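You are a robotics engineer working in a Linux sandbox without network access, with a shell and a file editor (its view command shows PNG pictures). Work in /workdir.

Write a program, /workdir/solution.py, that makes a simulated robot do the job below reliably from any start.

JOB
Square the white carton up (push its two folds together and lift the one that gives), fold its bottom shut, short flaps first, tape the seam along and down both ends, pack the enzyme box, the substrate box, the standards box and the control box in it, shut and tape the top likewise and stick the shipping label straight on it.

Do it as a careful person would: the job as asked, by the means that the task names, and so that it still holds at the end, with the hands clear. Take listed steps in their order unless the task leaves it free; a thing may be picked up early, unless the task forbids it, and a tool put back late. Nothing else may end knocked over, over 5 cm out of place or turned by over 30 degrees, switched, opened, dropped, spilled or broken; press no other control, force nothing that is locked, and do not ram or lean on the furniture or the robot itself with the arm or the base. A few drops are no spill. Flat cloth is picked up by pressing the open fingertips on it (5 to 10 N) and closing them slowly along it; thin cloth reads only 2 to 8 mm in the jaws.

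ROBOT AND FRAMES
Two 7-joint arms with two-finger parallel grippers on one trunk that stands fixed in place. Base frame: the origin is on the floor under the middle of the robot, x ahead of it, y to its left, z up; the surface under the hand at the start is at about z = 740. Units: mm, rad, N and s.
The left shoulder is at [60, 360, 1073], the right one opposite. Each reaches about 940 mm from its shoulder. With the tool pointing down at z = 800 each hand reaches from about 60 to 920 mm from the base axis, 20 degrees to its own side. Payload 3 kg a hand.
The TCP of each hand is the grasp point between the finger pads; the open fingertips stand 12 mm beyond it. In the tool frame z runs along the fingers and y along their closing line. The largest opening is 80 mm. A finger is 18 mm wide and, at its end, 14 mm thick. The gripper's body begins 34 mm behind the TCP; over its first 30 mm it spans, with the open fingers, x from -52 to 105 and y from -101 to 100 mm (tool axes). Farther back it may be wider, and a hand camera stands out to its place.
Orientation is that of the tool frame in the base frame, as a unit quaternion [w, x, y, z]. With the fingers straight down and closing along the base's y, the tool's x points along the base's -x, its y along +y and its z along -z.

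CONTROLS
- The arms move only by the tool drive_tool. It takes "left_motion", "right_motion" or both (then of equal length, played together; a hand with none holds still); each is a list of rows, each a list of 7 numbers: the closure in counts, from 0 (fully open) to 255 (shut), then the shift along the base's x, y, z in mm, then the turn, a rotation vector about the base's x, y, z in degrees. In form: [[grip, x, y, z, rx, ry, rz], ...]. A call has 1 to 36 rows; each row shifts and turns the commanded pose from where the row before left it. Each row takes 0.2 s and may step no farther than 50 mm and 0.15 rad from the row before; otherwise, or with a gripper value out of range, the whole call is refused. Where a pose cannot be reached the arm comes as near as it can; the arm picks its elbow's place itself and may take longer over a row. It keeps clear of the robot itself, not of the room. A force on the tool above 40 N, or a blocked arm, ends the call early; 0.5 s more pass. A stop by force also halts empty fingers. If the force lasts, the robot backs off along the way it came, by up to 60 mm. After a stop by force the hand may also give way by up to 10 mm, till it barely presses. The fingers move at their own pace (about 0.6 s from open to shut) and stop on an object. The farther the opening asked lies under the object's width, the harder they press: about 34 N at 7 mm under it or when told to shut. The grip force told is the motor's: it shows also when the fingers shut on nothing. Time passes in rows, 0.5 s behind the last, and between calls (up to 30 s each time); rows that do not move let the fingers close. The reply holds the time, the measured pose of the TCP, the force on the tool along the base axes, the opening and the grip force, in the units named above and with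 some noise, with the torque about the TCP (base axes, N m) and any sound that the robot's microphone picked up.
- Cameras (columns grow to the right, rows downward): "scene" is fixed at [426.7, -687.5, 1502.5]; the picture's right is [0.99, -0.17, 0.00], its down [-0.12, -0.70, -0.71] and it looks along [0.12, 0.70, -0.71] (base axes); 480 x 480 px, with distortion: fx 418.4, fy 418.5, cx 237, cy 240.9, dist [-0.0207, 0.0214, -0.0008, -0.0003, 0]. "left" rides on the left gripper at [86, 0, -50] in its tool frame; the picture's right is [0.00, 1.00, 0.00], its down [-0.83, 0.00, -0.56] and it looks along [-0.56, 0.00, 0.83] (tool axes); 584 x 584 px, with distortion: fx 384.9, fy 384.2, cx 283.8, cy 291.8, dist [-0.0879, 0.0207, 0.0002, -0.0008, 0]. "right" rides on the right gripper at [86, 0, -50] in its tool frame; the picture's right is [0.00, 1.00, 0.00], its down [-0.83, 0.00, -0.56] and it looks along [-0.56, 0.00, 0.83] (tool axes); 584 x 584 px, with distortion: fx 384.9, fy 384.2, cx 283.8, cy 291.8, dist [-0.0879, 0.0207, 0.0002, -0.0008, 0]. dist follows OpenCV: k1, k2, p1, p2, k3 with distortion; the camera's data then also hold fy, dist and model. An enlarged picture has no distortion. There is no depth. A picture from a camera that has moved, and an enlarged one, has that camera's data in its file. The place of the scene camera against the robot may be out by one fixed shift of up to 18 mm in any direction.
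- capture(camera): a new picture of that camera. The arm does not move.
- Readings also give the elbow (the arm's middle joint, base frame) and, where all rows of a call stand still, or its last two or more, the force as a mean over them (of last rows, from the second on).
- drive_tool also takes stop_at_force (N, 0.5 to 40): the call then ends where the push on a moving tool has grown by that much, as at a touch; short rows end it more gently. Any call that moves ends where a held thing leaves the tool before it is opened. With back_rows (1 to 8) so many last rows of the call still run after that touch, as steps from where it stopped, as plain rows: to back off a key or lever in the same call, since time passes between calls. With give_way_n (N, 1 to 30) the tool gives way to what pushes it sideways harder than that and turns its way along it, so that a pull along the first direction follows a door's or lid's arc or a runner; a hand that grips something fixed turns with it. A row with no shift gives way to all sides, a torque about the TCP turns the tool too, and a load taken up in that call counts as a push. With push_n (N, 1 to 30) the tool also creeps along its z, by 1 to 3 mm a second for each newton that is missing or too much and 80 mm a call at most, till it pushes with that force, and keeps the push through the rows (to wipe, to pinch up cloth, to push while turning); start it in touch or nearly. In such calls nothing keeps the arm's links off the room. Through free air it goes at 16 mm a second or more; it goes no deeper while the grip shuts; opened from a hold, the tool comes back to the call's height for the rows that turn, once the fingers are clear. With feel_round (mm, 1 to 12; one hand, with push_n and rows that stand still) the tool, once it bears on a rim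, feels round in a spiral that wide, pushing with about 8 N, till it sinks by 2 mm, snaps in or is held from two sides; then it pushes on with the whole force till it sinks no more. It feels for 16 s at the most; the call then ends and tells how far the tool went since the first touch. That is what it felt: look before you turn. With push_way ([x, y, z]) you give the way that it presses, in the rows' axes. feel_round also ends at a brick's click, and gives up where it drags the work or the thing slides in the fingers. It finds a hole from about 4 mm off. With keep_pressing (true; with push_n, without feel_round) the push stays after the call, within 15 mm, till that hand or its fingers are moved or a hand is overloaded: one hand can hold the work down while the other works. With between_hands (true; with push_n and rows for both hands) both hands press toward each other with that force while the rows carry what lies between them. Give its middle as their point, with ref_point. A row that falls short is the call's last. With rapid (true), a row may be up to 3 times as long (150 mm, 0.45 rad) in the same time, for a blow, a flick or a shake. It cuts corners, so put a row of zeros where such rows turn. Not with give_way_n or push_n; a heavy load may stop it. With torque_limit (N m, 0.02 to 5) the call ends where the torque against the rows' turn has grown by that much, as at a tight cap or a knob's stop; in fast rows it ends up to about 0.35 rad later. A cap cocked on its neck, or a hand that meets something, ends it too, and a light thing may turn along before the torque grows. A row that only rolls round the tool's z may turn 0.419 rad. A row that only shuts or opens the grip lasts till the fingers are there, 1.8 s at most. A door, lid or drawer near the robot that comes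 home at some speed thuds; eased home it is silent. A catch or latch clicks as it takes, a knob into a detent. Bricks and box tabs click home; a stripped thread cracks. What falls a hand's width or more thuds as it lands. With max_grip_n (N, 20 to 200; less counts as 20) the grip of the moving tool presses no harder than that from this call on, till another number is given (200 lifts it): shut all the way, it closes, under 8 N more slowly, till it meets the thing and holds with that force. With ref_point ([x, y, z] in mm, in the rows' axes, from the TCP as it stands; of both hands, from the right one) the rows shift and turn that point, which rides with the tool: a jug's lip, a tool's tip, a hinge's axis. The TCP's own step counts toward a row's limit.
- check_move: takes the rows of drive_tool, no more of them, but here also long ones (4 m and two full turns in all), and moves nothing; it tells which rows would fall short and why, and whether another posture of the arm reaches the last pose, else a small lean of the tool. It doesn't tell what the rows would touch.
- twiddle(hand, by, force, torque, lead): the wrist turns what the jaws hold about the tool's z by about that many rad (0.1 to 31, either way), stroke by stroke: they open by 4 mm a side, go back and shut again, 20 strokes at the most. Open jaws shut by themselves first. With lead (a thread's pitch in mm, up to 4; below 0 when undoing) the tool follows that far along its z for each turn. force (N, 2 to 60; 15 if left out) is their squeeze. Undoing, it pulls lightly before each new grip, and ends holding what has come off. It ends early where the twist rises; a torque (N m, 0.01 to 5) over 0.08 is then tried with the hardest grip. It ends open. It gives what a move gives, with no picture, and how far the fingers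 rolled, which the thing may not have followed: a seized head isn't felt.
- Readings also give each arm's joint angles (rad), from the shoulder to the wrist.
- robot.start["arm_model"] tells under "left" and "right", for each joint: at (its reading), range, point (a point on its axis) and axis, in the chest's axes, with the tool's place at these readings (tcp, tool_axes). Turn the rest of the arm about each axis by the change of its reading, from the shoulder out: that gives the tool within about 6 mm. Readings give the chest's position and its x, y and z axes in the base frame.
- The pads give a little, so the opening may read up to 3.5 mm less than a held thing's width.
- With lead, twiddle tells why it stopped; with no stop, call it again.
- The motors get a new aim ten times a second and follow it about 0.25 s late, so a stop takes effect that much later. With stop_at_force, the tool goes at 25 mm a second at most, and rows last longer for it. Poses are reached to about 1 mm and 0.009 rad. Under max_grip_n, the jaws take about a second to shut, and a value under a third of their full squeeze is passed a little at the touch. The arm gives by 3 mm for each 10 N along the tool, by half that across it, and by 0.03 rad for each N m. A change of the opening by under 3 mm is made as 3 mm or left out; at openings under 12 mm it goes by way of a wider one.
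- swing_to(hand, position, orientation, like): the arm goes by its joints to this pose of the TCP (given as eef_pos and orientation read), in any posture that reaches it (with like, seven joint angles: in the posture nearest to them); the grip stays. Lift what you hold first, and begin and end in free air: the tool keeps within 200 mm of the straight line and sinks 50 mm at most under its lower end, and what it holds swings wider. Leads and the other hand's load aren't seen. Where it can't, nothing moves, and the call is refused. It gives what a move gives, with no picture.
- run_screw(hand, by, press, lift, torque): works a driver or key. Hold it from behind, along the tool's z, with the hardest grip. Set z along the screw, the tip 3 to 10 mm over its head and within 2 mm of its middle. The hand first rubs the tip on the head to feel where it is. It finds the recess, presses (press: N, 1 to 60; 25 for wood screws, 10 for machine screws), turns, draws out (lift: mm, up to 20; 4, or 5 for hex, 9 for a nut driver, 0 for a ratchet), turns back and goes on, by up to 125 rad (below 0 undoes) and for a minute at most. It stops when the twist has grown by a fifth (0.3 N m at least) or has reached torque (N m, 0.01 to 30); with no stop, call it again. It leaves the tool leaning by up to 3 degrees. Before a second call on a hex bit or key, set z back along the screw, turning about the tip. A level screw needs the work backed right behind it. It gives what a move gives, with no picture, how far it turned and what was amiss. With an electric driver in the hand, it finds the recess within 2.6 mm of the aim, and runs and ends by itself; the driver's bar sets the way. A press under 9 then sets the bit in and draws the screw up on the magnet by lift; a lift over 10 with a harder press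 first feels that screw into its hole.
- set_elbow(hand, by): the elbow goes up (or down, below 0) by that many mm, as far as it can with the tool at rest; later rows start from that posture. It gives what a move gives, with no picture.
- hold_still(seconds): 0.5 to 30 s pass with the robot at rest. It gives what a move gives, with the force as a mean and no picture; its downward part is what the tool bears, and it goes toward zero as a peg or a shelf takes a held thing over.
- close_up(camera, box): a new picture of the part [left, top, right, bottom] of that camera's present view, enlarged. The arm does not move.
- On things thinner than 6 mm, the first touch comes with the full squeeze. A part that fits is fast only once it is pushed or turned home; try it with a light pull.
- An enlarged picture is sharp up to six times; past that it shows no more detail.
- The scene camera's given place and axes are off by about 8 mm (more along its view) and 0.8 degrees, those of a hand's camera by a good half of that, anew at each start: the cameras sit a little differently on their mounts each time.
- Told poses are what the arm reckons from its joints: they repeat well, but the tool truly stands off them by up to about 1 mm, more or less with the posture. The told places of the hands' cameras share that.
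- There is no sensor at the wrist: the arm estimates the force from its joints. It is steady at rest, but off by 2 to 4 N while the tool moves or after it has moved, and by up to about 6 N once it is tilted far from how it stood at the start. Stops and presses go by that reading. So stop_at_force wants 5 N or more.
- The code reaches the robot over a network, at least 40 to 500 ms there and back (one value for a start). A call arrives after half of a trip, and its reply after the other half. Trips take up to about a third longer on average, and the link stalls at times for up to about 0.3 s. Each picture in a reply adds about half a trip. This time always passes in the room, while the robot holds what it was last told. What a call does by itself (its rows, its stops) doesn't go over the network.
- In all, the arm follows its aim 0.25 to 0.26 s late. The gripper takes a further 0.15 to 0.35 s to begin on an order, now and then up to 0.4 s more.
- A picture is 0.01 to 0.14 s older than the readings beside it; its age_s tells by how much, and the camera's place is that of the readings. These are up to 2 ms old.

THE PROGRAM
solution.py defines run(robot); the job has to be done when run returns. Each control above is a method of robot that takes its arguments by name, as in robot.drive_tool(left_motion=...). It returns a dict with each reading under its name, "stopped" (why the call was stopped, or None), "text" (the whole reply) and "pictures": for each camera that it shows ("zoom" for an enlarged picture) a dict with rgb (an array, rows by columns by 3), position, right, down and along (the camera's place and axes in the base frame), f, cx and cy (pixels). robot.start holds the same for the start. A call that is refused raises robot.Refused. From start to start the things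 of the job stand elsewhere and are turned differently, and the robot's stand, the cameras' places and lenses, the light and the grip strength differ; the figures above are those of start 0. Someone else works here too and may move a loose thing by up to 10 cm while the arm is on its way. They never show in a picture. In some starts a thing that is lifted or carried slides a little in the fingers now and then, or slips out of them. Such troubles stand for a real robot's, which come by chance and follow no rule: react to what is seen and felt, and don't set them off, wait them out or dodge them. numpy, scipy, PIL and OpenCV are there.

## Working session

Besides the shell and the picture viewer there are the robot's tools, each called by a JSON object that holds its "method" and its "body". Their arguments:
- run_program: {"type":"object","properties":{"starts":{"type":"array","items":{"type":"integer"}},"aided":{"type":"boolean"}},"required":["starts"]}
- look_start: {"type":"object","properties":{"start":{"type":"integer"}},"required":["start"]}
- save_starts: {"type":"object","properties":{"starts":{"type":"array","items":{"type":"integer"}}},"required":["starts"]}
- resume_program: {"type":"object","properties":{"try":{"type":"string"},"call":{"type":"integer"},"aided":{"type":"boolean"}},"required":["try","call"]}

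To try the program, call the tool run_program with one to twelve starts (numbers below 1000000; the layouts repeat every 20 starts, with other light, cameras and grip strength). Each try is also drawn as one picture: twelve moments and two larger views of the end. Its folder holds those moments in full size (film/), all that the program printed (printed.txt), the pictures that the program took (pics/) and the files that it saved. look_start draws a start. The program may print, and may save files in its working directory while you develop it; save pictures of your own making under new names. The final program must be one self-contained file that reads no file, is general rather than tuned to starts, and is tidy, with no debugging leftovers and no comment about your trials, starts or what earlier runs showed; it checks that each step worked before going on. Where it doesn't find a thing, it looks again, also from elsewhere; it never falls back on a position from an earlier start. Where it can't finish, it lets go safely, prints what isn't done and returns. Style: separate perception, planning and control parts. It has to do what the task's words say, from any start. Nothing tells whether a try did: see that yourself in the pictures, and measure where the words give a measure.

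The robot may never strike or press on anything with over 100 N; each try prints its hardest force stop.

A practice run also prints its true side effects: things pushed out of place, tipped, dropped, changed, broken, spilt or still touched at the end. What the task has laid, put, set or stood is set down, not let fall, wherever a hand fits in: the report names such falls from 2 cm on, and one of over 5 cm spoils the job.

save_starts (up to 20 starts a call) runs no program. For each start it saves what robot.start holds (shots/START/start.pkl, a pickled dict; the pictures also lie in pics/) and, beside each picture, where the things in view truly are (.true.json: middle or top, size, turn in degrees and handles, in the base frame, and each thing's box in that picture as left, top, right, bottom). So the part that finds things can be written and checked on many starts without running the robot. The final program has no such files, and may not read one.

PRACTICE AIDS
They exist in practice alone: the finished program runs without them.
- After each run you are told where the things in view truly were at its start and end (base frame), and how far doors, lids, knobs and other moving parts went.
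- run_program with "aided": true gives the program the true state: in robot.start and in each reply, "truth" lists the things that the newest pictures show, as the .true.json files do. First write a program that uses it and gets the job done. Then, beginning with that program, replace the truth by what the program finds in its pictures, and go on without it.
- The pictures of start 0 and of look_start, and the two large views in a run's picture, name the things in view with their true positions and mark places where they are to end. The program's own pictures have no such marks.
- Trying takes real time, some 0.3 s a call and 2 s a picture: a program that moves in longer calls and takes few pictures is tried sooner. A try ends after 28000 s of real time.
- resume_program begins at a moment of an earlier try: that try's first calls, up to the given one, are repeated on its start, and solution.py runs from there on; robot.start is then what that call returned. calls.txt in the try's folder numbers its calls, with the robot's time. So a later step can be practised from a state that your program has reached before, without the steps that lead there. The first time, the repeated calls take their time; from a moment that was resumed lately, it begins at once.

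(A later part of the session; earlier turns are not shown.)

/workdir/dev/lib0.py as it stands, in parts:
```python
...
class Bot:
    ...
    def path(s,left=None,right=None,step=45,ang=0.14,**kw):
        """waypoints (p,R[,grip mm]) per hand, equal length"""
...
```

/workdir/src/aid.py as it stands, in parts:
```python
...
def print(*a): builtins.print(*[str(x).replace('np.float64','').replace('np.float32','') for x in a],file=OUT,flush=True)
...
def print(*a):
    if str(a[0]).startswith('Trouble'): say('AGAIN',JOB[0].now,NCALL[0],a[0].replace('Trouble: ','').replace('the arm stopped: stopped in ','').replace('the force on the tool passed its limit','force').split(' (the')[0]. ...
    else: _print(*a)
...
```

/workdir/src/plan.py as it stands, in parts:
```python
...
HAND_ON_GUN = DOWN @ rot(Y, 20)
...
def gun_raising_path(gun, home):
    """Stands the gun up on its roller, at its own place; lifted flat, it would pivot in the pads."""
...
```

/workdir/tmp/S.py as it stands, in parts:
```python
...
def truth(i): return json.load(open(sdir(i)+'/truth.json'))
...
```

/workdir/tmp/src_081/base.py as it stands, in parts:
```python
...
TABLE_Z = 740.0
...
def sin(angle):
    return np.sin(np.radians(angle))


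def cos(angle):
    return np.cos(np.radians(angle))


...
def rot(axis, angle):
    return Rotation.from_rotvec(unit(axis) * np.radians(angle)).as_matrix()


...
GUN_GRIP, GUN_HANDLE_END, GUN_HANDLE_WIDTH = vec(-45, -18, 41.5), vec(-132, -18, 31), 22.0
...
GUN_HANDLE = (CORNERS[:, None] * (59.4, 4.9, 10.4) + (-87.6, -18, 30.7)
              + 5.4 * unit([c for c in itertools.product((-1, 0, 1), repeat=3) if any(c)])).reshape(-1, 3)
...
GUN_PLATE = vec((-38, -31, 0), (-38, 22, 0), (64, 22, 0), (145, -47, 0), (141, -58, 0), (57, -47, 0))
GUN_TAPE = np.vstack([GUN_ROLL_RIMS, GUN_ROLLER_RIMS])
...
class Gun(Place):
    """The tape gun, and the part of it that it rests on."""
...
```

```bash
cd /workdir && cat src/see.py
```

```text
# ======================================================================================
# Perception
# ======================================================================================

COLOURS = {"enzyme": (0, 16, 0.2), "substrate": (49, 11, 0.26), "standards": (214, 25, 0.2),
           "control": (128, 32, 0.16), "gun": (214, 25, 0.24), "tape": (30, 11, 0.26)}    # hue, spread, saturation
MAP_STEP = 4
MAP = np.moveaxis(np.mgrid[120:1150:MAP_STEP, -820:860:MAP_STEP, 0:1], 0, -1)[:, :, 0] + TABLE_Z * Z
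SEARCHES = ((18, 6, 3), (128, 36, 8))    # distance, angle and step: near the guess, then widely
DIRECTIONS = 12     # edges are sorted into so many directions


class View:
    """A hand camera's picture, freed of its colour cast. `mount` corrects the camera's told
    place: a shift and a turn in its own axes."""

    def __init__(self, picture, mount):
        self.picture = picture
        told = vec([picture["right"], picture["down"], picture["along"]]).T
        self.eye = vec(picture["position"]) + told @ mount[:3]
        self.axes = told @ Rotation.from_rotvec(mount[3:], degrees=True).as_matrix()
        self.focal = vec(picture["f"], picture.get("fy", picture["f"]))
        self.centre = vec(picture["cx"], picture["cy"])
        self.distortion = vec(picture.get("dist", np.zeros(5)))

    def remounted(self, mount):
        return View(self.picture, mount)

    def project(self, points):
        own = (points - self.eye) @ self.axes
        x, y = np.moveaxis(own[..., :2] / np.maximum(own[..., 2:], 1), -1, 0)
        k1, k2, p1, p2, _ = self.distortion
        r2 = np.minimum(x * x + y * y, 2)
        radial = 1 + k1 * r2 + k2 * r2 * r2 + 2 * np.clip(p1 * y + p2 * x, -0.02, 0.02)
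        return np.stack([x * radial + p2 * r2, y * radial + p1 * r2], -1) * self.focal + self.centre

    def own_rays(self, pixels):
        matrix = vec([[self.focal[0], 0, self.centre[0]], [0, self.focal[1], self.centre[1]], Z])
        flat = cv2.undistortPoints(vec(pixels).reshape(-1, 1, 2), matrix, self.distortion)[:, 0]
        return unit(np.column_stack([flat, np.ones(len(flat))]))

    def level_points(self, pixels, up):
        """Where the pixels' rays come down to this height over the table."""
        rays = self.own_rays(pixels) @ self.axes.T
        return self.eye + rays * (TABLE_Z + up - self.eye[2]) / np.minimum(rays[:, 2:], -1e-3)

    def shows(self, points):
        return sample(self.unhidden, self.project(points)) > 0

    @cached_property
    def unhidden(self):
        """The pixels that are clear of the picture's border and of the hand's open fingers."""
        mask = np.pad(np.ones(np.subtract(self.picture["rgb"].shape[:2], 8), np.uint8), 4)
        tool = frame(self.axes[:, 2], self.axes[:, 0]) @ rot(Y, CAMERA_TILT)
        for side in (1, -1):
            finger = (CORNERS * (12, 15, 28) + (0, 51 * side, -14) - CAMERA_IN_TOOL) @ tool.T + self.eye
            cv2.fillConvexPoly(mask, cv2.convexHull(self.project(finger).astype(np.int32)), 0)
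        return mask

    @cached_property
    def rgb(self):
        rgb = cv2.GaussianBlur(self.picture["rgb"].astype(np.float32), (0, 0), 0.7)
        plain = rgb[(rgb.min(2) > 0.6 * rgb.max(2)) & (rgb.min(2) > 0.7 * np.median(rgb)) & (rgb.max(2) < 245)]
        return rgb / np.median(plain / plain.mean(1, keepdims=True), axis=0)

    def coloured(self, thing):
        hue, spread, saturation = COLOURS[thing]
        hsv = cv2.cvtColor(self.rgb, cv2.COLOR_RGB2HSV)
        strong = hsv[..., 1] * hsv[..., 2] > saturation * (hsv[..., 2] + 25)
        return (strong & (abs(wrap(hsv[..., 0] - hue)) < spread)).astype(np.uint8)

    def patches(self, thing):
        """The pixels of each patch that has this thing's colour."""
        _, numbers, stats, _ = cv2.connectedComponentsWithStats(self.coloured(thing))
        return [np.argwhere(numbers == i)[:, ::-1] for i in np.flatnonzero(stats[:, 4] > 30) if i]

    @cached_property
    def shade(self):
        return np.log(self.rgb + 25)

    @cached_property
    def edge_distances(self):
        """For each direction, how far each pixel is from an edge that runs that way."""
        slopes = [cv2.Sobel(cv2.GaussianBlur(self.shade.mean(2), (0, 0), 1.0), -1, *order) for order in ((1, 0), (0, 1))]
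        edges = cv2.Canny(*((1000 * slope).astype(np.int16) for slope in slopes), 70, 160, L2gradient=True) > 0
        across = np.degrees(np.arctan2(slopes[1], slopes[0]))
        others = [~(edges & (abs(wrap(across - 180 * i / DIRECTIONS, 180)) < 16)) for i in range(DIRECTIONS)]
        return np.stack([cv2.distanceTransform(other.astype(np.uint8), cv2.DIST_L2, 3) for other in others], -1)


def sample(image, pixels, *layer):
    """The image at the nearest pixels, or at its border for those outside."""
    at = np.clip(np.rint(pixels).astype(int), 0, np.subtract(image.shape[1::-1], 1))
    return image[(at[..., 1], at[..., 0], *layer)]


def varied(thing, names, numbers):
    return replace(thing, **dict(zip(names, map(float, numbers))))


def adjust(thing, names, misfit, scale):
    """Changes the named numbers of a thing till its misfit is least, outliers aside."""
    start = vec([getattr(thing, name) for name in names])
    result = optimize.least_squares(lambda change: np.r_[misfit(varied(thing, names, start + change)), 0.02 * change],
                                    0 * start, loss="cauchy", f_scale=scale, x_scale=5.0, ftol=1e-4)
    return varied(thing, names, start + result.x)


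# ---- the cameras' mounts ----

def ray_misses(views, rays):
    """The angle by which pairs of rays from two views miss each other, and how far off they meet."""
    a, b, base = rays[0] @ views[0].axes.T, rays[1] @ views[1].axes.T, views[1].eye - views[0].eye
    normal = np.cross(a, b)
    square = (normal ** 2).sum(1) + 1e-12
    ranges = vec([(np.cross(base, ray) * normal).sum(1) / square for ray in (b, a)])
    return normal @ base / np.sqrt(square) / np.hypot(*ranges), ranges.min(0)


def fit_mounts(views_by_hand):
    """How the cameras really sit on the hands: the mounts at which views of the same details agree."""
    sift, details = cv2.SIFT_create(3000, contrastThreshold=0.012), []
    for hand, views in enumerate(views_by_hand):
        for view in views:
            grey = cv2.cvtColor(view.picture["rgb"], cv2.COLOR_RGB2GRAY)
            points, looks = sift.detectAndCompute(grey, view.unhidden)
            details.append((hand, view, view.own_rays([point.pt for point in points]), np.sqrt(looks)))
    pairs = []
    for pair in itertools.combinations(details, 2):
        hands, views, rays, looks = zip(*pair)
        rays = vec([(rays[0][best.queryIdx], rays[1][best.trainIdx])
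                    for best, next_best in cv2.BFMatcher().knnMatch(*looks, k=2)
                    if best.distance < 0.85 * next_best.distance]).reshape(-1, 2, 3).swapaxes(0, 1)
        miss, distance = ray_misses(views, rays)
        pairs.append((hands, views, rays[:, (abs(miss) < 0.04) & (distance > 200) & (distance < 4000)]))

    def misfit(numbers):
        mounts = numbers.reshape(2, 6)
        misses = [400 * ray_misses([view.remounted(mounts[hand]) for hand, view in zip(hands, views)], rays)[0]
                  for hands, views, rays in pairs]
        return np.concatenate([*misses, *(mounts / (12, 12, 12, 1.2, 1.2, 1.2))])

    numbers = np.zeros(12)
    for scale in (3, 1, 0.4):
        numbers = optimize.least_squares(misfit, numbers, loss="cauchy", f_scale=scale).x
    return dict(zip(HANDS, numbers.reshape(2, 6)))


# ---- searching the whole table ----

def best_match(views, up, layers_of, template, yaws, allowed):
    """Where a template of weighted points best fits what the views show at this height."""
    points = MAP + up * Z
    seen = [view.shows(points)[..., None] for view in views]
    layers = sum(layers_of(view, view.project(points)) * s for view, s in zip(views, seen)) / (sum(seen) + 1)
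    best, reach = (-np.inf, None), int(np.linalg.norm(template(0)[0], axis=1).max() / MAP_STEP) + 1
    for yaw in yaws:
        offsets, weights = template(yaw)
        kernel = np.zeros((2 * reach + 1, 2 * reach + 1, layers.shape[2]))
        np.add.at(kernel, tuple(np.rint(offsets[:, :2] / MAP_STEP).astype(int).T + reach), weights / len(weights))
        score = allowed(MAP) * sum(cv2.filter2D(layers[..., i], -1, kernel[..., i], borderType=cv2.BORDER_CONSTANT)
                                   for i in range(layers.shape[2]))
        if score.max() > best[0]:
            best = score.max(), Place(*MAP.reshape(-1, 3)[score.argmax(), :2], yaw)
    STAT['match'] = best[0]
    return best[1]


def match_outline(views, corners, up, yaws, allowed):
    """Where a level outline lies that has its bright side on the left."""
    def slopes(view, pixels):
        slope = np.stack(np.gradient(cv2.GaussianBlur(sample(view.shade, pixels).mean(2), (0, 0), 1.0)), -1)
        return slope / (np.linalg.norm(slope, axis=2, keepdims=True) + 0.04)

    corners = np.pad(vec(corners), ((0, 0), (0, 1)))
    points, normals = vec([(point, np.cross(Z, unit(b - a))) for a, b in zip(corners, corners[1:])
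                           for point in np.linspace(a, b, int(level_distance(a, b) / 2))]).swapaxes(0, 1)
    return best_match(views, up, slopes, lambda yaw: (points @ rot(Z, yaw).T, (normals @ rot(Z, yaw).T)[:, :2]),
                      yaws, allowed)


def rectangle(x0, x1, y0, y1):
    return [(x0, y0), (x1, y0), (x1, y1), (x0, y1), (x0, y0)]


def find_table(views):
    """The table's edges and the foot of the leaflet that stands on it."""
    corner = match_outline(views, [(400, 0), (0, 0), (0, -TABLE_WIDTH), (400, -TABLE_WIDTH)], 0, [0],
                           lambda points: (points[..., 0] < 600) & (points[..., 1] > 300))
    middle = corner.at(480, -TABLE_WIDTH / 2)
    foot = match_outline(views, [(0, 210), (0, -210)], 2, range(-20, 21, 2),
                         lambda points: (abs(points - middle) < (110, 120, 1)).all(-1))
    return Table(corner.x, corner.y, foot)


# ---- fitting slabs to edges ----

def slab(origin, axes, *spans):
    """A cuboid as its three half edges and its middle, in columns."""
    axes, spans = np.transpose(axes), vec(spans)
    return np.column_stack([axes * np.ptp(spans, axis=1) / 2, origin + axes @ spans.mean(1)])


class Outline:
    """Points on those edges of a thing's slabs that a view shows."""

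    def __init__(self, view, slabs):
        inverse = np.linalg.inv(slabs[:, :, :3])
        eyes = np.einsum("sij,sj->si", inverse, view.eye - slabs[:, :, 3])
        marks = []
        for index, axis, a, b in itertools.product(range(len(slabs)), range(3), (1, -1), (1, -1)):
            sizes = 2 * np.linalg.norm(slabs[index, :, :3], axis=0)
            faces_shown = int(a * eyes[index, axis - 2] > 1) + int(b * eyes[index, axis - 1] > 1)
            if faces_shown == 1 or faces_shown == 2 and sizes.min() > 10:
                marks += [(index, axis, *(t, a, b, t, a, b)[3 - axis:6 - axis], 1)
                          for t in np.linspace(-1, 1, 6 + int(sizes[axis] / 9))[1:-1]]
        marks = vec(marks)
        self.view, self.index, self.own = view, marks[:, 0].astype(int), marks[:, 2:]
        points = self.points(slabs)
        ways = np.einsum("sij,pj->psi", inverse, points - view.eye) + 1e-9
        entry, exit_ = np.sort([(-1 - eyes) / ways, (1 - eyes) / ways], axis=0)
        hidden = (entry.max(2) < np.minimum(exit_.min(2) - 1e-4, 0.99)).any(1)
        run = view.project(points + unit(slabs[self.index, :, marks[:, 1].astype(int)])) - view.project(points)
        keep = ~hidden & view.shows(points)
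        self.index, self.own, self.normals = self.index[keep], self.own[keep], unit(run[keep, ::-1] * (1, -1))

    def points(self, slabs):
        return np.einsum("pij,pj->pi", slabs[self.index], self.own)

    def nearness(self, points, reach):
        """From 1 for points that fall on an edge of their direction to 0 at `reach` pixels from one."""
        direction = np.rint(heading(self.normals.T) * DIRECTIONS / 180).astype(int) % DIRECTIONS
        return np.maximum(1 - (sample(self.view.edge_distances, self.view.project(points), direction) / reach) ** 2, 0)

    def snap(self, slabs, reach):
        """The edge pixels nearby across the outline, and how far each can be trusted."""
        pixels, steps = self.view.project(self.points(slabs)), np.arange(-reach - 1, reach + 1.1, 0.25)
        grid = pixels[:, None] + self.normals[:, None] * steps[:, None]
        aside = self.normals[:, None, ::-1] * (1, -1)
        profile = np.mean([cv2.remap(self.view.shade, (grid + t * aside).astype(np.float32), None, cv2.INTER_CUBIC,
                                     borderMode=cv2.BORDER_REPLICATE) for t in (-3, -1, 1, 3)], axis=0)
        contrast, steps = np.linalg.norm(profile[:, 8:] - profile[:, :-8], axis=2), steps[4:-4]
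        peaks = (contrast == ndimage.maximum_filter1d(contrast, 9, mode="constant", cval=0)) & (abs(steps) < reach)
        trust = peaks * contrast ** 2 / (contrast ** 2 + 0.2 ** 2)
        best = (trust * (1 - 0.6 * (steps / reach) ** 2)).argmax(1)
        return pixels + self.normals * steps[best, None], trust[np.arange(len(best)), best]


def outlines(views, slabs):
    found = [outline for outline in (Outline(view, slabs) for view in views) if len(outline.index) > 5]
    if not found:
        raise NotSeen("it is out of view")
    return found


def edge_support(views, slabs, reach=3.0):
    """The share of the outlines that lies on edges."""
    return np.concatenate([o.nearness(o.points(slabs), reach) for o in outlines(views, slabs)]).mean()


def search_place(views, slabs_of, thing, distance, angle, step):
    """The place within this distance and angle at which the thing's outline best meets edges."""
    slabs = slabs_of(thing)
    shifts = vec(list(itertools.product(*[np.arange(-distance, distance + 1, step)] * 2, [0])))
    shown, best = outlines(views, slabs), (-1, None)
    for turn in np.linspace(-angle, angle, 2 * (angle // 3) + 1):
        score = sum(o.nearness((o.points(slabs) - thing.at()) @ rot(Z, turn).T + thing.at() + shifts[:, None],
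                               step + 2).sum(1) for o in shown)
        if score.max() > best[0]:
            best = score.max(), (*(thing.at() + shifts[score.argmax()])[:2], thing.yaw + turn)
    return varied(thing, PLACE, best[1])


def search_angle(views, slabs_of, thing, name, angles):
    """The best of these angles for a part that turns."""
    def merit(angle):
        slabs = slabs_of(varied(thing, [name], [angle]))
        return (sum((o.nearness(o.points(slabs), 5) - 0.4).sum() for o in outlines(views, slabs))
                - 0.03 * abs(angle - getattr(thing, name)))

    return varied(thing, [name], [max(angles, key=merit)])


def fit_edges(views, slabs_of, thing, names):
    for reach in (8, 5, 3, 3):
        slabs = slabs_of(thing)
        found = [(outline, *outline.snap(slabs, reach)) for outline in outlines(views, slabs)]

        def misfit(candidate):
            moved = slabs_of(candidate)
            return np.concatenate([((o.view.project(o.points(moved)) - pixels) * o.normals).sum(1) * trust
                                   for o, pixels, trust in found])

        thing = adjust(thing, names, misfit, reach / 4)
    return thing


def first_supported(views, slabs_of, candidates, least, name):
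    for thing in candidates:
        STAT['support'] = edge_support(views, slabs_of(thing)); STAT['last'] = thing
        if edge_support(views, slabs_of(thing)) > least:
            return thing
    raise NotSeen(f"the {name} isn't to be seen")


def tube_slabs(tube):
    slant, half = tube.wall_direction(tube.corner), WALL / 2 + FLAP
    level, rising = (tube.along, tube.across, Z), (tube.along, slant, np.cross(slant, tube.along))
    return vec([slab(tube.at(), level, (-half, half), (-120, 120), (0, CARD)),
                slab(tube.at(up=CARD) + 170 * slant, level, (-half, half), (-120, 120), (0, CARD)),
                *(slab(tube.at(0, 120 * side, CARD), rising, (CARD - half, half - CARD), (0, 170), (0, CARD * side))
                  for side in (1, -1))])


def find_tube(views, guess):
    def candidates():
        starts = [(guess, limits) for limits in SEARCHES]
        starts += [(replace(guess, corner=corner), (128, 12, 8)) for corner in (30, 2, 15, 45, 60, 75, 90)]
        for start, limits in starts:
            tube = search_place(views, tube_slabs, start, *limits)
            if tube.flat:
                yield fit_edges(views, tube_slabs, tube, PLACE)
            tube = search_angle(views, tube_slabs, tube, "corner", range(2, 135, 2))
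            sheared = [Tube(*tube.at(0, -3 * by)[:2], tube.yaw, tube.corner + by) for by in (-3, 0, 3)]
            yield max((fit_edges(views, tube_slabs, shape, (*PLACE, "corner")) for shape in sheared),
                      key=lambda fit: edge_support(views, tube_slabs(fit)))

    return first_supported(views, tube_slabs, candidates(), 0.58, "carton")


def search_tube(views, table):
    place = match_outline(views, rectangle(-135, 135, -290, 120), 12, range(-60, 61, 2), table.holds)
    return find_tube(views, Tube(place.x, place.y, place.yaw))


def carton_slabs(carton):
    across, slabs, half = rot(Z, carton.skew) @ carton.across, [], (-CARD / 2, CARD / 2)
    sides = [(across * HALF_WIDTH, carton.along, 120, 120, carton.rim, (carton.left, carton.right)),
             (carton.along * HALF_LENGTH, -across, 85, 82, carton.rim - CARD, (carton.far_flap, carton.near_flap))]
    for offset, run, wall, flap, rim, angles in sides:
        for side, angle in zip((1, -1), angles):
            foot, out = carton.at() + offset * side, np.cross(Z, run) * side
            slabs += [slab(foot, (run, Z, out), (-wall, wall), (0, rim), half),
                      slab(foot + rim * Z, (run, *flap_axes(out, angle)), (-flap, flap), (0, FLAP), half)]
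    return vec(slabs)


def find_carton(views, guess):
    """The standing carton and the angles of those flaps that are free to move and can be seen."""
    longs = {} if guess.shut else {"left": 90, "right": 90}
    shorts = {"near_flap": 102, "far_flap": 102}

    def candidates():
        for limits in SEARCHES:
            carton, flaps = search_place(views, carton_slabs, guess, *limits), []
            for name, most in (longs | shorts).items():
                if name in longs or min(carton.left, carton.right) < 35:
                    carton = search_angle(views, carton_slabs, carton, name, range(-70, most + 1, 4))
                    flaps.append(name)
            yield fit_edges(views, carton_slabs, carton, (*PLACE, *flaps, *["skew"] * (len(views) > 1)))

    return first_supported(views, carton_slabs, candidates(), 0.5, "carton")


def label_slabs(label):
    return slab(label.at(up=FEEDER_HEIGHT), (label.along, label.across, Z), vec(-1, 1) * LABEL_LENGTH / 2,
                vec(-1, 1) * LABEL_WIDTH / 2, (0, 0.1))[None]


def find_label(views, allowed):
    outline = rectangle(-LABEL_LENGTH / 2, LABEL_LENGTH / 2, -LABEL_WIDTH / 2, LABEL_WIDTH / 2)
    label = match_outline(views, outline, FEEDER_HEIGHT, range(-75, 76, 5), allowed)
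    return first_supported(views, label_slabs, [fit_edges(views, label_slabs, label, PLACE)], 0.6, "label")


def label_lies_at(views, label):
    with suppress(NotSeen):
        STAT['support'] = edge_support(views, label_slabs(label), 6)
        return edge_support(views, label_slabs(label), 6) > 0.7
    return False


# ---- fitting coloured things to their patches ----

COMPASS = circle(0 * X, 1)[:, :2].T


def extents(pixels):
    """How far the pixels reach in each direction."""
    return (pixels @ COMPASS).max(0)


def find_box(views, name, allowed, floor=0.0):
    """The box within the allowed area, however it lies."""
    patches = []
    for view in views:
        for pixels in view.patches(name):
            points = view.level_points(pixels, floor + 25)
            inside = allowed(points)
            if inside.sum() > 30 and inside.mean() > 0.02:
                middle = points[inside].mean(0)
                patches.append((inside.sum() * np.sum((middle - view.eye) ** 2), middle, view, pixels[inside]))
    if not patches:
        raise NotSeen(f"the {name} box isn't to be seen")
    groups = [[p for p in patches if level_distance(p[1], patch[1]) < 60] for patch in patches]
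    group = max(groups, key=lambda members: sum(np.sqrt(p[0]) for p in members))
    middle = np.average([p[1] for p in group], 0, [p[0] for p in group])
    views = list(dict.fromkeys(p[2] for p in sorted(group, key=lambda p: -len(p[3]))))[:3]

    def slabs_of(box):
        return slab(box.at(up=floor), (box.along, box.across, Z), *((-1, 1), (-1, 1), (0, 2)) * vec([box.size]).T / 2)[None]

    def merit(box):
        corners = box.to_base((CORNERS + Z) * box.size / 2 + floor * Z)
        outside = [np.maximum(extents(pixels) - extents(view.project(corners)), 0).mean() for _, _, view, pixels in group]
        return (edge_support(views, slabs_of(box)) + 0.08 * (box.size == BOX_SIZES[name])
                - min(0.1 * np.average(outside, weights=[p[0] for p in group]), 0.3))

    length, width, height = BOX_SIZES[name]
    rough = [search_place(views, slabs_of, Box(*middle[:2], yaw, size), 33, 5, 3) for yaw in range(0, 180, 15)
             for size in ((length, width, height), (length, height, width), (height, width, length))]
    fine = [fit_edges(views, slabs_of, box, PLACE) for box in sorted(rough, key=merit)[-8:]]
    STAT['box'] = [round(max([merit(b) for b in fine if b.size[2]==h]+[0]), 2) for h in (height, width, length)]
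    return first_supported(views, slabs_of, [max(fine, key=merit)], 0.5, f"{name} box")


def gun_parts(rest):
    """Two parts that show from above, each as its outer points and its colour."""
    if rest == "hub":
        return (np.minimum(GUN_HANDLE, (-38, 99, 99)), "gun"), (GUN_ROLL_RIMS[GUN_ROLL_RIMS[:, 1] > 20], "tape")
    return (GUN_HANDLE, "gun"), ((GUN_HUB, "gun") if rest == "plate" else (GUN_TAPE, "tape"))


def match_gun(views, allowed, rest):
    """Roughly, from the blue of its handle and hub and the colour of its tape."""
    blue, tape = np.linspace((-148, -18, 31), (-40, -18, 31), 60), circle(GUN_ROLL - 25 * Z, 46)
    if rest == "plate":
        blue = np.vstack([blue, circle(GUN_ROLL, 25)])
    marks, weights = np.vstack([blue, tape]), np.repeat(np.eye(2), (len(blue), len(tape)), axis=0)

    def colours(view, pixels):
        return sample(np.dstack([view.coloured("gun"), view.coloured("tape")]), pixels)

    place = best_match(views, 48, colours, lambda yaw: (Gun(0, 0, yaw, rest).to_base(marks) * (1, 1, 0), weights),
                       range(-180, 180, 4), allowed)
    return Gun(place.x, place.y, place.yaw, rest)


def fit_gun(views, gun):
    """Makes the gun's parts reach as far in the views as the patches of their colours do."""
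    def expected(view, part, candidate):
        return extents(np.clip(view.project(candidate.to_base(part)), 0, view.unhidden.shape[::-1]))

    for reach, scale in ((70, 8), (30, 4), (15, 1.5)):
        shapes = []
        for view, (part, colour) in itertools.product(views, gun_parts(gun.rest)):
            patches = [extents(patch) for patch in view.patches(colour)]
            misses = [abs(patch - expected(view, part, gun)).mean() for patch in patches]
            if min(misses, default=reach) < reach and view.shows(gun.to_base(part)).mean() > 0.4:
                shapes.append((view, part, patches[np.argmin(misses)]))
        if shapes:
            gun = adjust(gun, PLACE, lambda candidate: np.concatenate(
                [expected(view, part, candidate) - patch for view, part, patch in shapes]), scale)
    return gun


def gun_agreement(views, gun):
    """How well the colours round the gun agree with those that it would have: 1 at best."""
    common = either = np.zeros(2)
    for view in views:
        drawn = np.zeros_like(view.unhidden)
        parts = [(GUN_HANDLE, 1), (GUN_ROLL_RIMS, 2), (GUN_ROLLER_RIMS, 2)]
        from_hub_side = (view.eye - gun.to_base(GUN_ROLL)) @ rot(Z, gun.yaw) @ gun.tilt @ Z > 0
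        parts += [(GUN_HUB, 1)] if from_hub_side else [(GUN_HUB - 50 * Z, 1), (GUN_PLATE, 0)]
        for part, number in parts:
            cv2.fillConvexPoly(drawn, cv2.convexHull(view.project(gun.to_base(part)).astype(np.int32)), number)
        near = (cv2.dilate(drawn, np.ones((25, 25))) > 0) & (view.unhidden > 0)
        expected, seen = drawn[near] == [[1], [2]], vec([view.coloured(colour)[near] for colour in ("gun", "tape")]) > 0
        common, either = common + (expected & seen).sum(1), either + (expected | seen).sum(1)
    return (common / (either + 1)).mean()


def find_gun(views, allowed):
    """The tape gun, whichever way up."""
    for rests, least in ((["plate"], 0.7), (GUN_RESTS, 0.5)):
        guns = [fit_gun(views, match_gun(views, allowed, rest)) for rest in rests]
        STAT['box'] = {g.rest: round(gun_agreement(views, g), 2) for g in guns}
        gun = max(guns, key=partial(gun_agreement, views))
        if gun_agreement(views, gun) > least:
            return gun
    raise NotSeen("the tape gun isn't to be seen")


def roller_offset(view, roller, across):
    """How far to the left of and above its expected place the gun's roller is; nought if it isn't seen."""
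    grid = np.moveaxis(np.mgrid[-70:71, -45:36], 0, -1)
    tape = sample(view.coloured("tape"), view.project(roller + grid @ vec(across, Z))).astype(np.float32)
    # Its lower half, with a margin beside and under it that has another colour.
    inside = np.pad(np.ones((49, 15), np.float32), ((7, 7), (6, 0)))
    score = cv2.matchTemplate(tape, inside / inside.sum() - (1 - inside) / (1 - inside).sum(), cv2.TM_CCORR)
    STAT['support'] = score.max()
    return (grid[np.unravel_index(score.argmax(), score.shape)] + (31, 18)) * (score.max() > 0.5)


# ---- checking the work ----

def tape_cover(views, carton):
    """The share that tape covers of the seam, and of its line down the far and the near wall."""
    downs = np.linspace(-10, -42, 17)
    lines = [(Z, [carton.lid(along) for along in np.linspace(-112, 112, 57)])]
    lines += [(end * carton.along, [carton.lid(end * 124, 0, up) for up in downs]) for end in (1, -1)]
    shares = []
    for normal, points in lines:
        view = max(views, key=lambda v: unit(v.eye - points[0]) @ normal)
        band = vec(points)[:, None] + np.outer((-8, 0, 8), carton.across)
        shares.append(sample(view.coloured("tape"), view.project(band)).mean())
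    return shares


def print_cover(views, carton, across):
    """The share of black print in the place on the lid that is meant for the label."""
    points = vec([carton.lid(u, across + v) for u in range(-52, 53, 2) for v in range(-14, 33, 2)])
    greys = [sample(view.rgb, view.project(points)).max(1) for view in views]
    return max((grey < 0.75 * np.percentile(grey, 80)).mean() for grey in greys)
STAT={}
```

```bash
cd /workdir && cp -r src tmp/src_084 && for s in 34 35 36 37 30 31; do echo == $s; sed -n '/^peel/,$p' runs/084_start$s/log.txt | cut -c1-190 | head -22; done; cat tmp/ed.py; cat b
```

```text
== 34
peel 654 1437.0
  658 label  574.7 -371.0 -0.1  s0.79  
  661 at label l[2 0 2]w79.6q0.2,-0.4,-0.3,2.4,-0.1,1.1,-0.1 r[-1  1  2]w60.0q-0.5,0.3,0.6,2.6,-2.1,0.7,0.6 
  STOP 662 stopped in row 4 (right hand): the force on the tool passed its limit at 40 N (the reading [ 480.  431. 1079.] [ 530. -371.  843.]
AGAIN peel 662 row 4 (right hand): force at 40 N
  662  l[2 0 0]w79.6q0.2,-0.4,-0.3,2.4,-0.1,1.1,-0.1 r[4 2 8]w1.2q-0.5,0.2,0.6,2.6,-2.1,0.7,0.6 
  unseen 670 find_carton the carton isn't to be seen 0.46
  673 carton  520.7 66.7 -1.5 102.8 90.0 90.0 70.5 89.4 2.0  s0.56  
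  unseen 677 find_label the label isn't to be seen 0.51
  unseen 695 find_label the label isn't to be seen 0.39
AGAIN peel 695 the label isn't to be seen.
  695  l[ 2 -2  1]w79.6q0.2,-0.4,-0.3,2.4,-0.1,1.1,-0.0 r[-1  1  3]w79.6q-0.4,-0.4,0.3,2.5,0.1,1.1,-0.3 
  703 carton  520.7 68.0 -1.5 102.8 90.0 90.0 70.5 89.4 1.9  s0.52  
  unseen 707 find_label the label isn't to be seen 0.35
  unseen 725 find_label the label isn't to be seen 0.17
AGAIN peel 725 the label isn't to be seen.
  725  l[0 0 0]w79.6q0.2,-0.4,-0.4,2.4,-0.2,1.1,-0.0 r[0 1 3]w79.6q-0.8,-0.4,0.6,2.4,0.3,1.1,-0.4 
  unseen 733 find_carton the carton isn't to be seen 0.47
  736 carton  521.0 66.8 -1.3 102.8 90.0 90.0 70.5 89.4 1.7  s0.55  
  swing 739 right [-1.0, -0.5, 0.8, 2.4, 0.4, 1.1, -0.5]
  unseen 741 find_label the label isn't to be seen 0.37
  unseen 759 find_label the label isn't to be seen 0.21
== 35
peel 542 1361.0
  swing 545 right [-0.8, -0.5, 0.6, 2.4, 0.3, 1.1, -0.4]
  547 label  526.1 -469.9 0.1  s0.86  
  550 at label l[-1  2  0]w80.0q-0.2,-0.4,0.0,2.4,0.0,1.1,-0.2 r[-3 -2 -2]w59.5q-0.2,0.2,-0.3,2.6,1.7,0.9,-0.6 
  STOP 551 stopped in row 4 (right hand): the force on the tool passed its limit at 40 N (the reading [ 481.  432. 1080.] [ 479. -469.  839.]
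AGAIN peel 551 row 4 (right hand): force at 40 N
  551  l[-1  2  0]w80.0q-0.2,-0.4,0.0,2.4,0.0,1.1,-0.2 r[ 2  1 12]w2.0q-0.2,0.2,-0.3,2.6,1.7,0.9,-0.6 
  559 carton  520.7 60.4 78.1 102.8 90.0 90.0 72.9 91.3 0.1  s0.52  
  unseen 563 find_label the label isn't to be seen 0.29
  unseen 581 find_label the label isn't to be seen 0.34
AGAIN peel 581 the label isn't to be seen.
  581  l[-2  1  0]w80.0q-0.2,-0.4,0.1,2.4,0.0,1.1,-0.2 r[0 0 0]w80.0q-0.4,-0.4,0.2,2.5,0.1,1.1,-0.2 
  589 carton  520.6 60.2 78.1 102.8 90.0 90.0 72.9 91.3 0.1  s0.52  
  unseen 593 find_label the label isn't to be seen 0.25
  unseen 611 find_label the label isn't to be seen 0.27
AGAIN peel 611 the label isn't to be seen.
  611  l[-1  1  0]w80.0q-0.2,-0.4,0.0,2.4,0.0,1.1,-0.2 r[-2  0 -1]w80.0q-0.6,-0.4,0.4,2.4,0.2,1.1,-0.3 
  619 carton  520.8 60.0 78.0 102.8 90.0 90.0 72.9 91.3 0.2  s0.54  
  swing 622 right [-0.9, -0.5, 0.6, 2.4, 0.3, 1.1, -0.4]
  unseen 624 find_label the label isn't to be seen 0.38
  unseen 642 find_label the label isn't to be seen 0.32
AGAIN peel 642 the label isn't to be seen.
== 36
peel 529 1258.6
  533 label  414.2 -489.3 -33.5  s0.95  
  536 at label l[ 0 -1  1]w79.6q0.2,-0.4,-0.3,2.4,-0.1,1.1,-0.1 r[ 0 -1  2]w60.0q-0.6,0.1,0.6,2.8,-1.6,1.0,0.7 
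  537 pinched l[ 0 -1  1]w79.6q0.2,-0.4,-0.3,2.4,-0.1,1.1,-0.1 r[-7  1 16]w4.0q-0.6,0.1,0.6,2.9,-1.5,1.0,0.7 
  539 peeled l[ 1 -1  2]w79.6q0.2,-0.4,-0.3,2.4,-0.1,1.1,-0.1 r[ 2 -2  1]w0.4q-0.4,-0.5,0.5,2.9,-1.0,0.8,0.0 
  label_lies_at 540 False s0.08 0
label 541 1285.0
  544 over l[-1 -1  1]w79.6q0.2,-0.4,-0.3,2.4,-0.1,1.1,-0.1 r[ 0 -1  3]w0.4q0.5,0.8,0.8,1.6,-1.5,1.8,0.5 
  545 draped l[-1 -1  2]w79.6q0.2,-0.4,-0.3,2.4,-0.1,1.1,-0.1 r[ 2 -1  3]w0.4q0.4,0.8,0.8,1.7,-1.4,1.7,0.4 
  548 pinned l[-10   0  16]w11.2q0.5,0.5,-0.1,2.0,0.5,1.0,-2.4 r[ 6  1 -5]w0.4q0.4,0.8,0.8,1.7,-1.4,1.7,0.4 
  550 off l[-7  0 12]w10.8q0.5,0.5,-0.1,2.0,0.5,1.0,-2.4 r[ 2 -2  3]w16.4q0.5,0.8,0.9,1.7,-1.3,1.8,0.5 
  561 pressed l[-7  2 19]w10.4q-0.3,0.3,0.7,2.3,0.2,0.7,-2.2 r[ 1 -1  3]w16.4q-0.1,0.2,1.1,2.3,-1.1,1.5,0.4 
  swing 564 left [-1.2, -0.7, 0.9, 2.4, 0.6, 1.2, -0.6]
  print_cover 567 0.25
label [  6.8  42.9 105. ] 1.2 [844.0, 845.0]
== 37
peel 574 1368.6
  swing 577 right [-0.9, -0.5, 0.7, 2.4, 0.3, 1.1, -0.4]
  579 label  526.7 -496.1 -0.8  s0.95  
  582 at label l[0 1 0]w80.1q-0.2,-0.4,0.1,2.4,0.0,1.1,-0.2 r[-2  0  1]w59.8q-0.2,0.2,-0.3,2.6,1.7,0.9,-0.6 
  583 pinched l[ 0  0 -1]w80.1q-0.2,-0.4,0.1,2.4,0.0,1.1,-0.2 r[ 4  3 18]w1.4q-0.2,0.2,-0.3,2.6,1.7,0.9,-0.6 
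  585 peeled l[ 1 -1  0]w80.1q-0.2,-0.4,0.1,2.4,0.0,1.1,-0.2 r[-1  1  0]w0.3q-0.2,-0.2,-0.3,2.6,1.2,0.8,-0.1 
  label_lies_at 586 False s0.00 0
label 587 1398.1
  590 over l[ 0 -1 -1]w80.1q-0.2,-0.4,0.1,2.4,0.0,1.1,-0.2 r[0 0 0]w0.3q0.3,0.4,0.2,2.1,1.3,1.1,-0.5 
  591 draped l[ 0 -1  0]w80.1q-0.2,-0.4,0.1,2.4,0.0,1.1,-0.2 r[1 2 1]w0.3q0.4,0.4,0.2,2.1,1.2,1.0,-0.4 
  594 pinned l[-4 -4 18]w10.1q0.4,0.2,0.1,2.4,0.8,0.6,-2.0 r[ 3  6 -5]w0.3q0.4,0.4,0.2,2.1,1.2,1.0,-0.4 
  596 off l[-2 -2 12]w9.8q0.4,0.3,0.1,2.4,0.8,0.6,-2.0 r[1 1 0]w16.4q0.3,0.3,0.1,2.2,1.1,1.0,-0.4 
  607 pressed l[-2  1 11]w10.1q0.5,0.3,0.2,2.3,0.8,0.5,-1.8 r[1 0 0]w16.4q0.1,0.0,-0.0,2.3,0.9,1.4,-0.4 
  print_cover 612 0.21
label [  4.3  42.  105. ] -0.4 [844.0, 845.0]
== 30
peel 504 1397.3
  508 label  660.1 -445.2 -1.8  s0.90  
  511 at label l[0 1 0]w79.9q0.2,-0.4,-0.3,2.4,-0.1,1.1,-0.1 r[1 0 0]w59.9q-0.4,0.4,0.3,2.3,-2.2,0.6,0.5 
  512 pinched l[1 1 0]w79.9q0.2,-0.4,-0.3,2.4,-0.1,1.1,-0.1 r[ 5  0 13]w0.6q-0.4,0.4,0.3,2.3,-2.2,0.6,0.5 
  514 peeled l[1 1 0]w79.9q0.2,-0.4,-0.3,2.4,-0.1,1.1,-0.1 r[-1  0  1]w0.3q-0.5,0.1,0.3,2.3,-1.7,0.4,0.0 
  label_lies_at 515 False s0.00 0
label 516 1429.2
  519 over l[0 0 0]w79.9q0.2,-0.4,-0.3,2.4,-0.1,1.1,-0.1 r[-1 -1  0]w0.3q0.4,0.7,0.8,1.8,-1.5,1.6,0.5 
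  520 draped l[0 0 0]w79.9q0.2,-0.4,-0.3,2.4,-0.1,1.1,-0.1 r[3 0 0]w0.3q0.4,0.7,0.8,1.8,-1.4,1.5,0.4 
  523 pinned l[-8  0 18]w10.5q0.5,0.5,-0.1,2.0,0.5,1.0,-2.4 r[ 8  4 -8]w0.3q0.4,0.7,0.8,1.8,-1.4,1.5,0.4 
  525 off l[-2 -1 13]w9.8q0.5,0.5,-0.1,2.0,0.5,1.0,-2.4 r[-1  1  0]w16.2q0.4,0.7,0.8,1.9,-1.4,1.5,0.5 
  536 pressed l[-4  1 12]w10.4q0.5,0.3,-0.1,2.3,0.6,0.8,-2.4 r[0 0 1]w16.2q-0.0,-0.0,1.0,2.4,-1.1,1.1,0.3 
  print_cover 541 0.23
label [  0.7  42.4 105. ] 1.6 [844.0, 845.0]
== 31
peel 575 1451.4
  swing 578 right [-0.9, -0.5, 0.7, 2.4, 0.3, 1.1, -0.4]
  580 label  518.5 -414.9 5.8  s0.90  
  583 at label l[ 0 -1 -1]w80.2q-0.3,-0.4,0.1,2.4,0.0,1.1,-0.2 r[-2 -2  0]w60.0q-0.1,0.2,-0.3,2.7,1.7,0.9,-0.6 
  584 pinched l[0 0 0]w80.2q-0.3,-0.4,0.1,2.4,0.0,1.1,-0.2 r[-1  2 19]w1.1q-0.1,0.2,-0.3,2.7,1.7,0.9,-0.7 
  586 peeled l[ 0 -1 -1]w80.2q-0.3,-0.4,0.1,2.4,0.0,1.1,-0.2 r[ 1 -2 -2]w0.4q-0.1,-0.3,-0.2,2.7,1.3,0.8,-0.1 
  label_lies_at 587 False s0.05 0
label 588 1481.8
  591 over l[ 0  0 -1]w80.2q-0.3,-0.4,0.1,2.4,0.0,1.1,-0.2 r[-1 -1 -2]w0.4q0.3,0.3,0.2,2.1,1.3,1.1,-0.5 
  592 draped l[-1  0  0]w80.2q-0.3,-0.4,0.1,2.4,0.0,1.1,-0.2 r[ 0 -2  0]w0.4q0.4,0.4,0.2,2.1,1.2,1.0,-0.4 
  595 pinned l[-6 -1 19]w9.5q0.4,0.2,0.1,2.4,0.8,0.5,-2.0 r[ 4  4 -7]w0.4q0.4,0.4,0.2,2.1,1.2,1.0,-0.4 
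  597 off l[-4 -1 13]w9.5q0.4,0.2,0.1,2.4,0.8,0.5,-2.0 r[ 0  1 -2]w16.3q0.3,0.3,0.1,2.2,1.2,1.1,-0.4 
  608 pressed l[-4  1 13]w9.9q0.5,0.3,0.2,2.3,0.8,0.5,-1.9 r[ 0 -1 -2]w16.3q0.1,-0.0,-0.0,2.4,0.9,1.4,-0.4 
  print_cover 613 0.18
label [  4.1  42.9 105. ] -0.7 [844.0, 845.0]
def sub(f,a,b,c=1):
    f='/workdir/'+(f if '/' in f or f=='b' else 'src/'+f+'.py'); s=open(f).read(); assert a in s,(f,a); open(f,'w').write(s.replace(a,b,c))
def redef(f,name,new):
    """replace the def/class `name` (at any indent) by new text"""
    import re
    f='/workdir/src/'+f+'.py'; L=open(f).read().split('\n')
    i=next(k for k,l in enumerate(L) if re.match(r'\s*(def|class) '+name+r'\b',l)); ind=len(L[i])-len(L[i].lstrip())
    j=i+1
    while j<len(L) and (not L[j].strip() or len(L[j])-len(L[j].lstrip())>ind): j+=1
    while not L[j-1].strip(): j-=1
    L[i:j]=new.strip('\n').split('\n'); open(f,'w').write('\n'.join(L))
#!/usr/bin/env python3
"""./b [true] [from RUN STEP] [upto STEP] | ./b final"""
import sys,pickle,base64,glob,json
a=sys.argv[1:]; rd=lambda n:open(f'/workdir/src/{n}.py').read()
s=rd('base')+rd('truesee' if 'true' in a else 'see')+rd('plan')+rd('arms')+rd('job')
if 'final' not in a:
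    s+=rd('aid'); FROM=None
    if 'from' in a:
        i=a.index('from'); d=glob.glob(f'/workdir/runs/{a[i+1]}*')[0] if '_' not in a[i+1] else '/workdir/runs/'+a[i+1]; m=pickle.load(open(d+'/log.pkl','rb'))['marks'][a[i+2]]
        if 'at' in a: m['call']=int(a[a.index('at')+1])
        FROM=(a[i+2],base64.b64encode(pickle.dumps(m)).decode()); print('resume',d.split('/')[-1],m['call'])
    L=[json.load(open(glob.glob(f'/workdir/runs/03[012]_start{i}/truth.json')[0]))['white carton']['centre'] for i in range(20)]
    s+=f"FROM={FROM!r}\nUPTO={a[a.index('upto')+1] if 'upto' in a else None!r}\nLAYOUTS={L}\n"
    if 'extra' in a: s+=rd('extra')
compile(s,'solution.py','exec'); open('/workdir/solution.py','w').write(s)
```

```bash
cd /workdir && cat > tmp/gr.py <<'EOF'
import sys; sys.path.insert(0,'tmp')
exec(open('src/base.py').read()+open('src/see.py').read()+open('src/plan.py').read())
np.set_printoptions(precision=0,suppress=True,linewidth=200)
g=Gun(0,0,0)
P=np.vstack([GUN_HANDLE,GUN_TAPE,GUN_PLATE])
H=rot(X,-7)
for share,p in zip([0,*np.linspace(.1,1,28)],gun_raising_path(g,g)):
    R=p.R@HAND_ON_GUN.T
    W=(P-GUN_GRIP)@R.T+p.p-TABLE_Z*Z
    low=W[W[:,2]<80]
    hand=np.array([(x,y,z) for x in(-18,18) for y in (-101,101) for z in (-34,-100)]+[(x,y,z) for x in(75,111) for y in (-20,20) for z in (-48,-82)]+[(x,y,z) for x in(-44,44) for y in (-44,44) for z in (-107,-200)])@p.R.T+p.p-TABLE_Z*Z
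    print(round(share,2),p.p-TABLE_Z*Z,'low y',low[:,1].min().round(),'x',low[low[:,1].argmin(),0].round(),'all ymax',W[:,1].max().round(),'hand ymax',hand[:,1].max().round(),'z',hand[hand[:,1].argmax(),2].round(),'hand zmin',hand[:,2].min().round(),hand[hand[:,2].argmin(),:2])
EOF
python3 tmp/gr.py; python3 - <<'EOF'
import json,glob,numpy as np
for i in range(20):
    t=json.load(open(glob.glob(f'/workdir/runs/03[012]_start{i}/truth.json')[0]))
    g=t['blue tape gun']; f=[v for k,v in t.items() if 'feeder' in k][0]
    a=np.radians(g['yaw']); R=np.array([[np.cos(a),np.sin(a)],[-np.sin(a),np.cos(a)]])
    print(i,np.round(g['centre'][:2]),round(g['yaw']),np.round(R@(np.array(f['centre'][:2])-g['centre'][:2])),round(f['yaw']-g['yaw']),f['size'])
EOF
```

```text
0 [-45. -18.  42.] low y -67.0 x 142.0 all ymax 64.0 hand ymax 94.0 z 129.0 hand zmin 55.0 [-16.  85.]
0.1 [-45. -18.  70.] low y -85.0 x 137.0 all ymax 58.0 hand ymax 77.0 z 120.0 hand zmin 81.0 [ -27. -124.]
0.13 [-45. -18.  80.] low y -91.0 x 133.0 all ymax 56.0 hand ymax 75.0 z 133.0 hand zmin 85.0 [ -31. -125.]
0.17 [-45. -18.  90.] low y -97.0 x 129.0 all ymax 54.0 hand ymax 72.0 z 145.0 hand zmin 90.0 [ -35. -126.]
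0.2 [-45. -18.  99.] low y -102.0 x 124.0 all ymax 53.0 hand ymax 68.0 z 157.0 hand zmin 95.0 [ -39. -126.]
0.23 [-45. -18. 108.] low y -106.0 x 120.0 all ymax 51.0 hand ymax 65.0 z 168.0 hand zmin 100.0 [ -44. -126.]
0.27 [-45. -18. 117.] low y -110.0 x 113.0 all ymax 49.0 hand ymax 61.0 z 179.0 hand zmin 105.0 [ -49. -125.]
0.3 [-45. -18. 126.] low y -114.0 x 107.0 all ymax 48.0 hand ymax 56.0 z 189.0 hand zmin 109.0 [ -54. -124.]
0.33 [-45. -18. 135.] low y -116.0 x 99.0 all ymax 46.0 hand ymax 52.0 z 199.0 hand zmin 114.0 [ -59. -123.]
0.37 [-45. -18. 143.] low y -118.0 x 92.0 all ymax 44.0 hand ymax 47.0 z 208.0 hand zmin 119.0 [ -64. -122.]
0.4 [-45. -18. 151.] low y -120.0 x 85.0 all ymax 43.0 hand ymax 42.0 z 216.0 hand zmin 123.0 [ -69. -120.]
0.43 [-45. -18. 158.] low y -120.0 x 76.0 all ymax 41.0 hand ymax 37.0 z 223.0 hand zmin 128.0 [ -74. -117.]
0.47 [-45. -18. 165.] low y -120.0 x 67.0 all ymax 40.0 hand ymax 31.0 z 229.0 hand zmin 132.0 [ -79. -115.]
0.5 [-45. -18. 172.] low y -119.0 x 58.0 all ymax 39.0 hand ymax 26.0 z 234.0 hand zmin 136.0 [ -85. -112.]
0.53 [-45. -18. 178.] low y -118.0 x 49.0 all ymax 39.0 hand ymax 20.0 z 239.0 hand zmin 140.0 [ -90. -109.]
0.57 [-45. -18. 183.] low y -115.0 x 39.0 all ymax 39.0 hand ymax 14.0 z 242.0 hand zmin 144.0 [ -95. -105.]
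0.6 [-45. -18. 188.] low y -112.0 x 30.0 all ymax 39.0 hand ymax 8.0 z 245.0 hand zmin 148.0 [-100. -102.]
0.63 [-45. -18. 193.] low y -109.0 x 20.0 all ymax 38.0 hand ymax 3.0 z 247.0 hand zmin 151.0 [-105.  -98.]
0.67 [-45. -18. 196.] low y -104.0 x 10.0 all ymax 37.0 hand ymax -3.0 z 213.0 hand zmin 154.0 [-110.  -93.]
0.7 [-45. -18. 199.] low y -99.0 x -1.0 all ymax 35.0 hand ymax -8.0 z 213.0 hand zmin 154.0 [ -28. -132.]
0.73 [-45. -18. 202.] low y -94.0 x -11.0 all ymax 34.0 hand ymax -12.0 z 211.0 hand zmin 151.0 [ -35. -130.]
0.77 [-45. -18. 204.] low y -88.0 x -21.0 all ymax 32.0 hand ymax -17.0 z 209.0 hand zmin 146.0 [ -11. -217.]
0.8 [-45. -18. 205.] low y -81.0 x -30.0 all ymax 30.0 hand ymax -22.0 z 206.0 hand zmin 138.0 [ -22. -215.]
0.83 [-45. -18. 210.] low y -74.0 x -40.0 all ymax 29.0 hand ymax -26.0 z 206.0 hand zmin 134.0 [ -33. -213.]
0.87 [-45. -18. 214.] low y -66.0 x -50.0 all ymax 28.0 hand ymax -30.0 z 205.0 hand zmin 130.0 [ -44. -210.]
0.9 [-45. -18. 217.] low y -58.0 x -60.0 all ymax 27.0 hand ymax -34.0 z 204.0 hand zmin 126.0 [ -55. -206.]
0.93 [-45. -18. 220.] low y -49.0 x -69.0 all ymax 26.0 hand ymax -37.0 z 201.0 hand zmin 122.0 [ -66. -202.]
0.97 [-45. -18. 222.] low y -40.0 x -78.0 all ymax 25.0 hand ymax -41.0 z 199.0 hand zmin 118.0 [ -78. -197.]
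1.0 [-45. -18. 224.] low y -31.0 x -77.0 all ymax 23.0 hand ymax -44.0 z 195.0 hand zmin 114.0 [ -89. -191.]
0 [ 679. -194.] 1 [ -93. -197.] -68 [120.0, 118.0, 75.0]
1 [ 486. -157.] -5 [ 120. -174.] -73 [120.0, 118.0, 75.0]
2 [ 643. -131.] -3 [  53. -191.] -109 [120.0, 118.0, 75.0]
3 [ 567. -292.] 1 [-140. -201.] -90 [120.0, 118.0, 75.0]
4 [ 590. -286.] 7 [  95. -220.] -119 [120.0, 118.0, 75.0]
5 [ 436. -294.] 8 [  12. -192.] -73 [120.0, 118.0, 75.0]
6 [ 540. -142.] -6 [ 138. -175.] -60 [120.0, 118.0, 75.0]
7 [ 482. -205.] 6 [ -45. -209.] -118 [120.0, 118.0, 75.0]
8 [ 612. -184.] -6 [ 101. -160.] -82 [120.0, 118.0, 75.0]
9 [ 655. -243.] 6 [  99. -207.] -105 [120.0, 118.0, 75.0]
10 [ 606. -280.] -8 [ 101. -152.] -84 [120.0, 118.0, 75.0]
11 [ 554. -256.] -1 [  -7. -156.] -83 [120.0, 118.0, 75.0]
12 [ 664. -334.] 0 [ -58. -174.] -72 [120.0, 118.0, 75.0]
13 [ 568. -162.] -8 [   4. -168.] -80 [120.0, 118.0, 75.0]
14 [ 558. -215.] 0 [  43. -155.] -90 [120.0, 118.0, 75.0]
15 [ 509. -315.] 0 [  42. -155.] -90 [120.0, 118.0, 75.0]
16 [ 610. -289.] 1 [-177. -212.] -125 [120.0, 118.0, 75.0]
17 [ 622. -318.] -3 [ -60. -181.] -88 [120.0, 118.0, 75.0]
18 [ 575. -188.] -15 [  20. -209.] -49 [120.0, 118.0, 75.0]
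19 [ 557. -201.] 3 [ -28. -191.] -132 [120.0, 118.0, 75.0]
```

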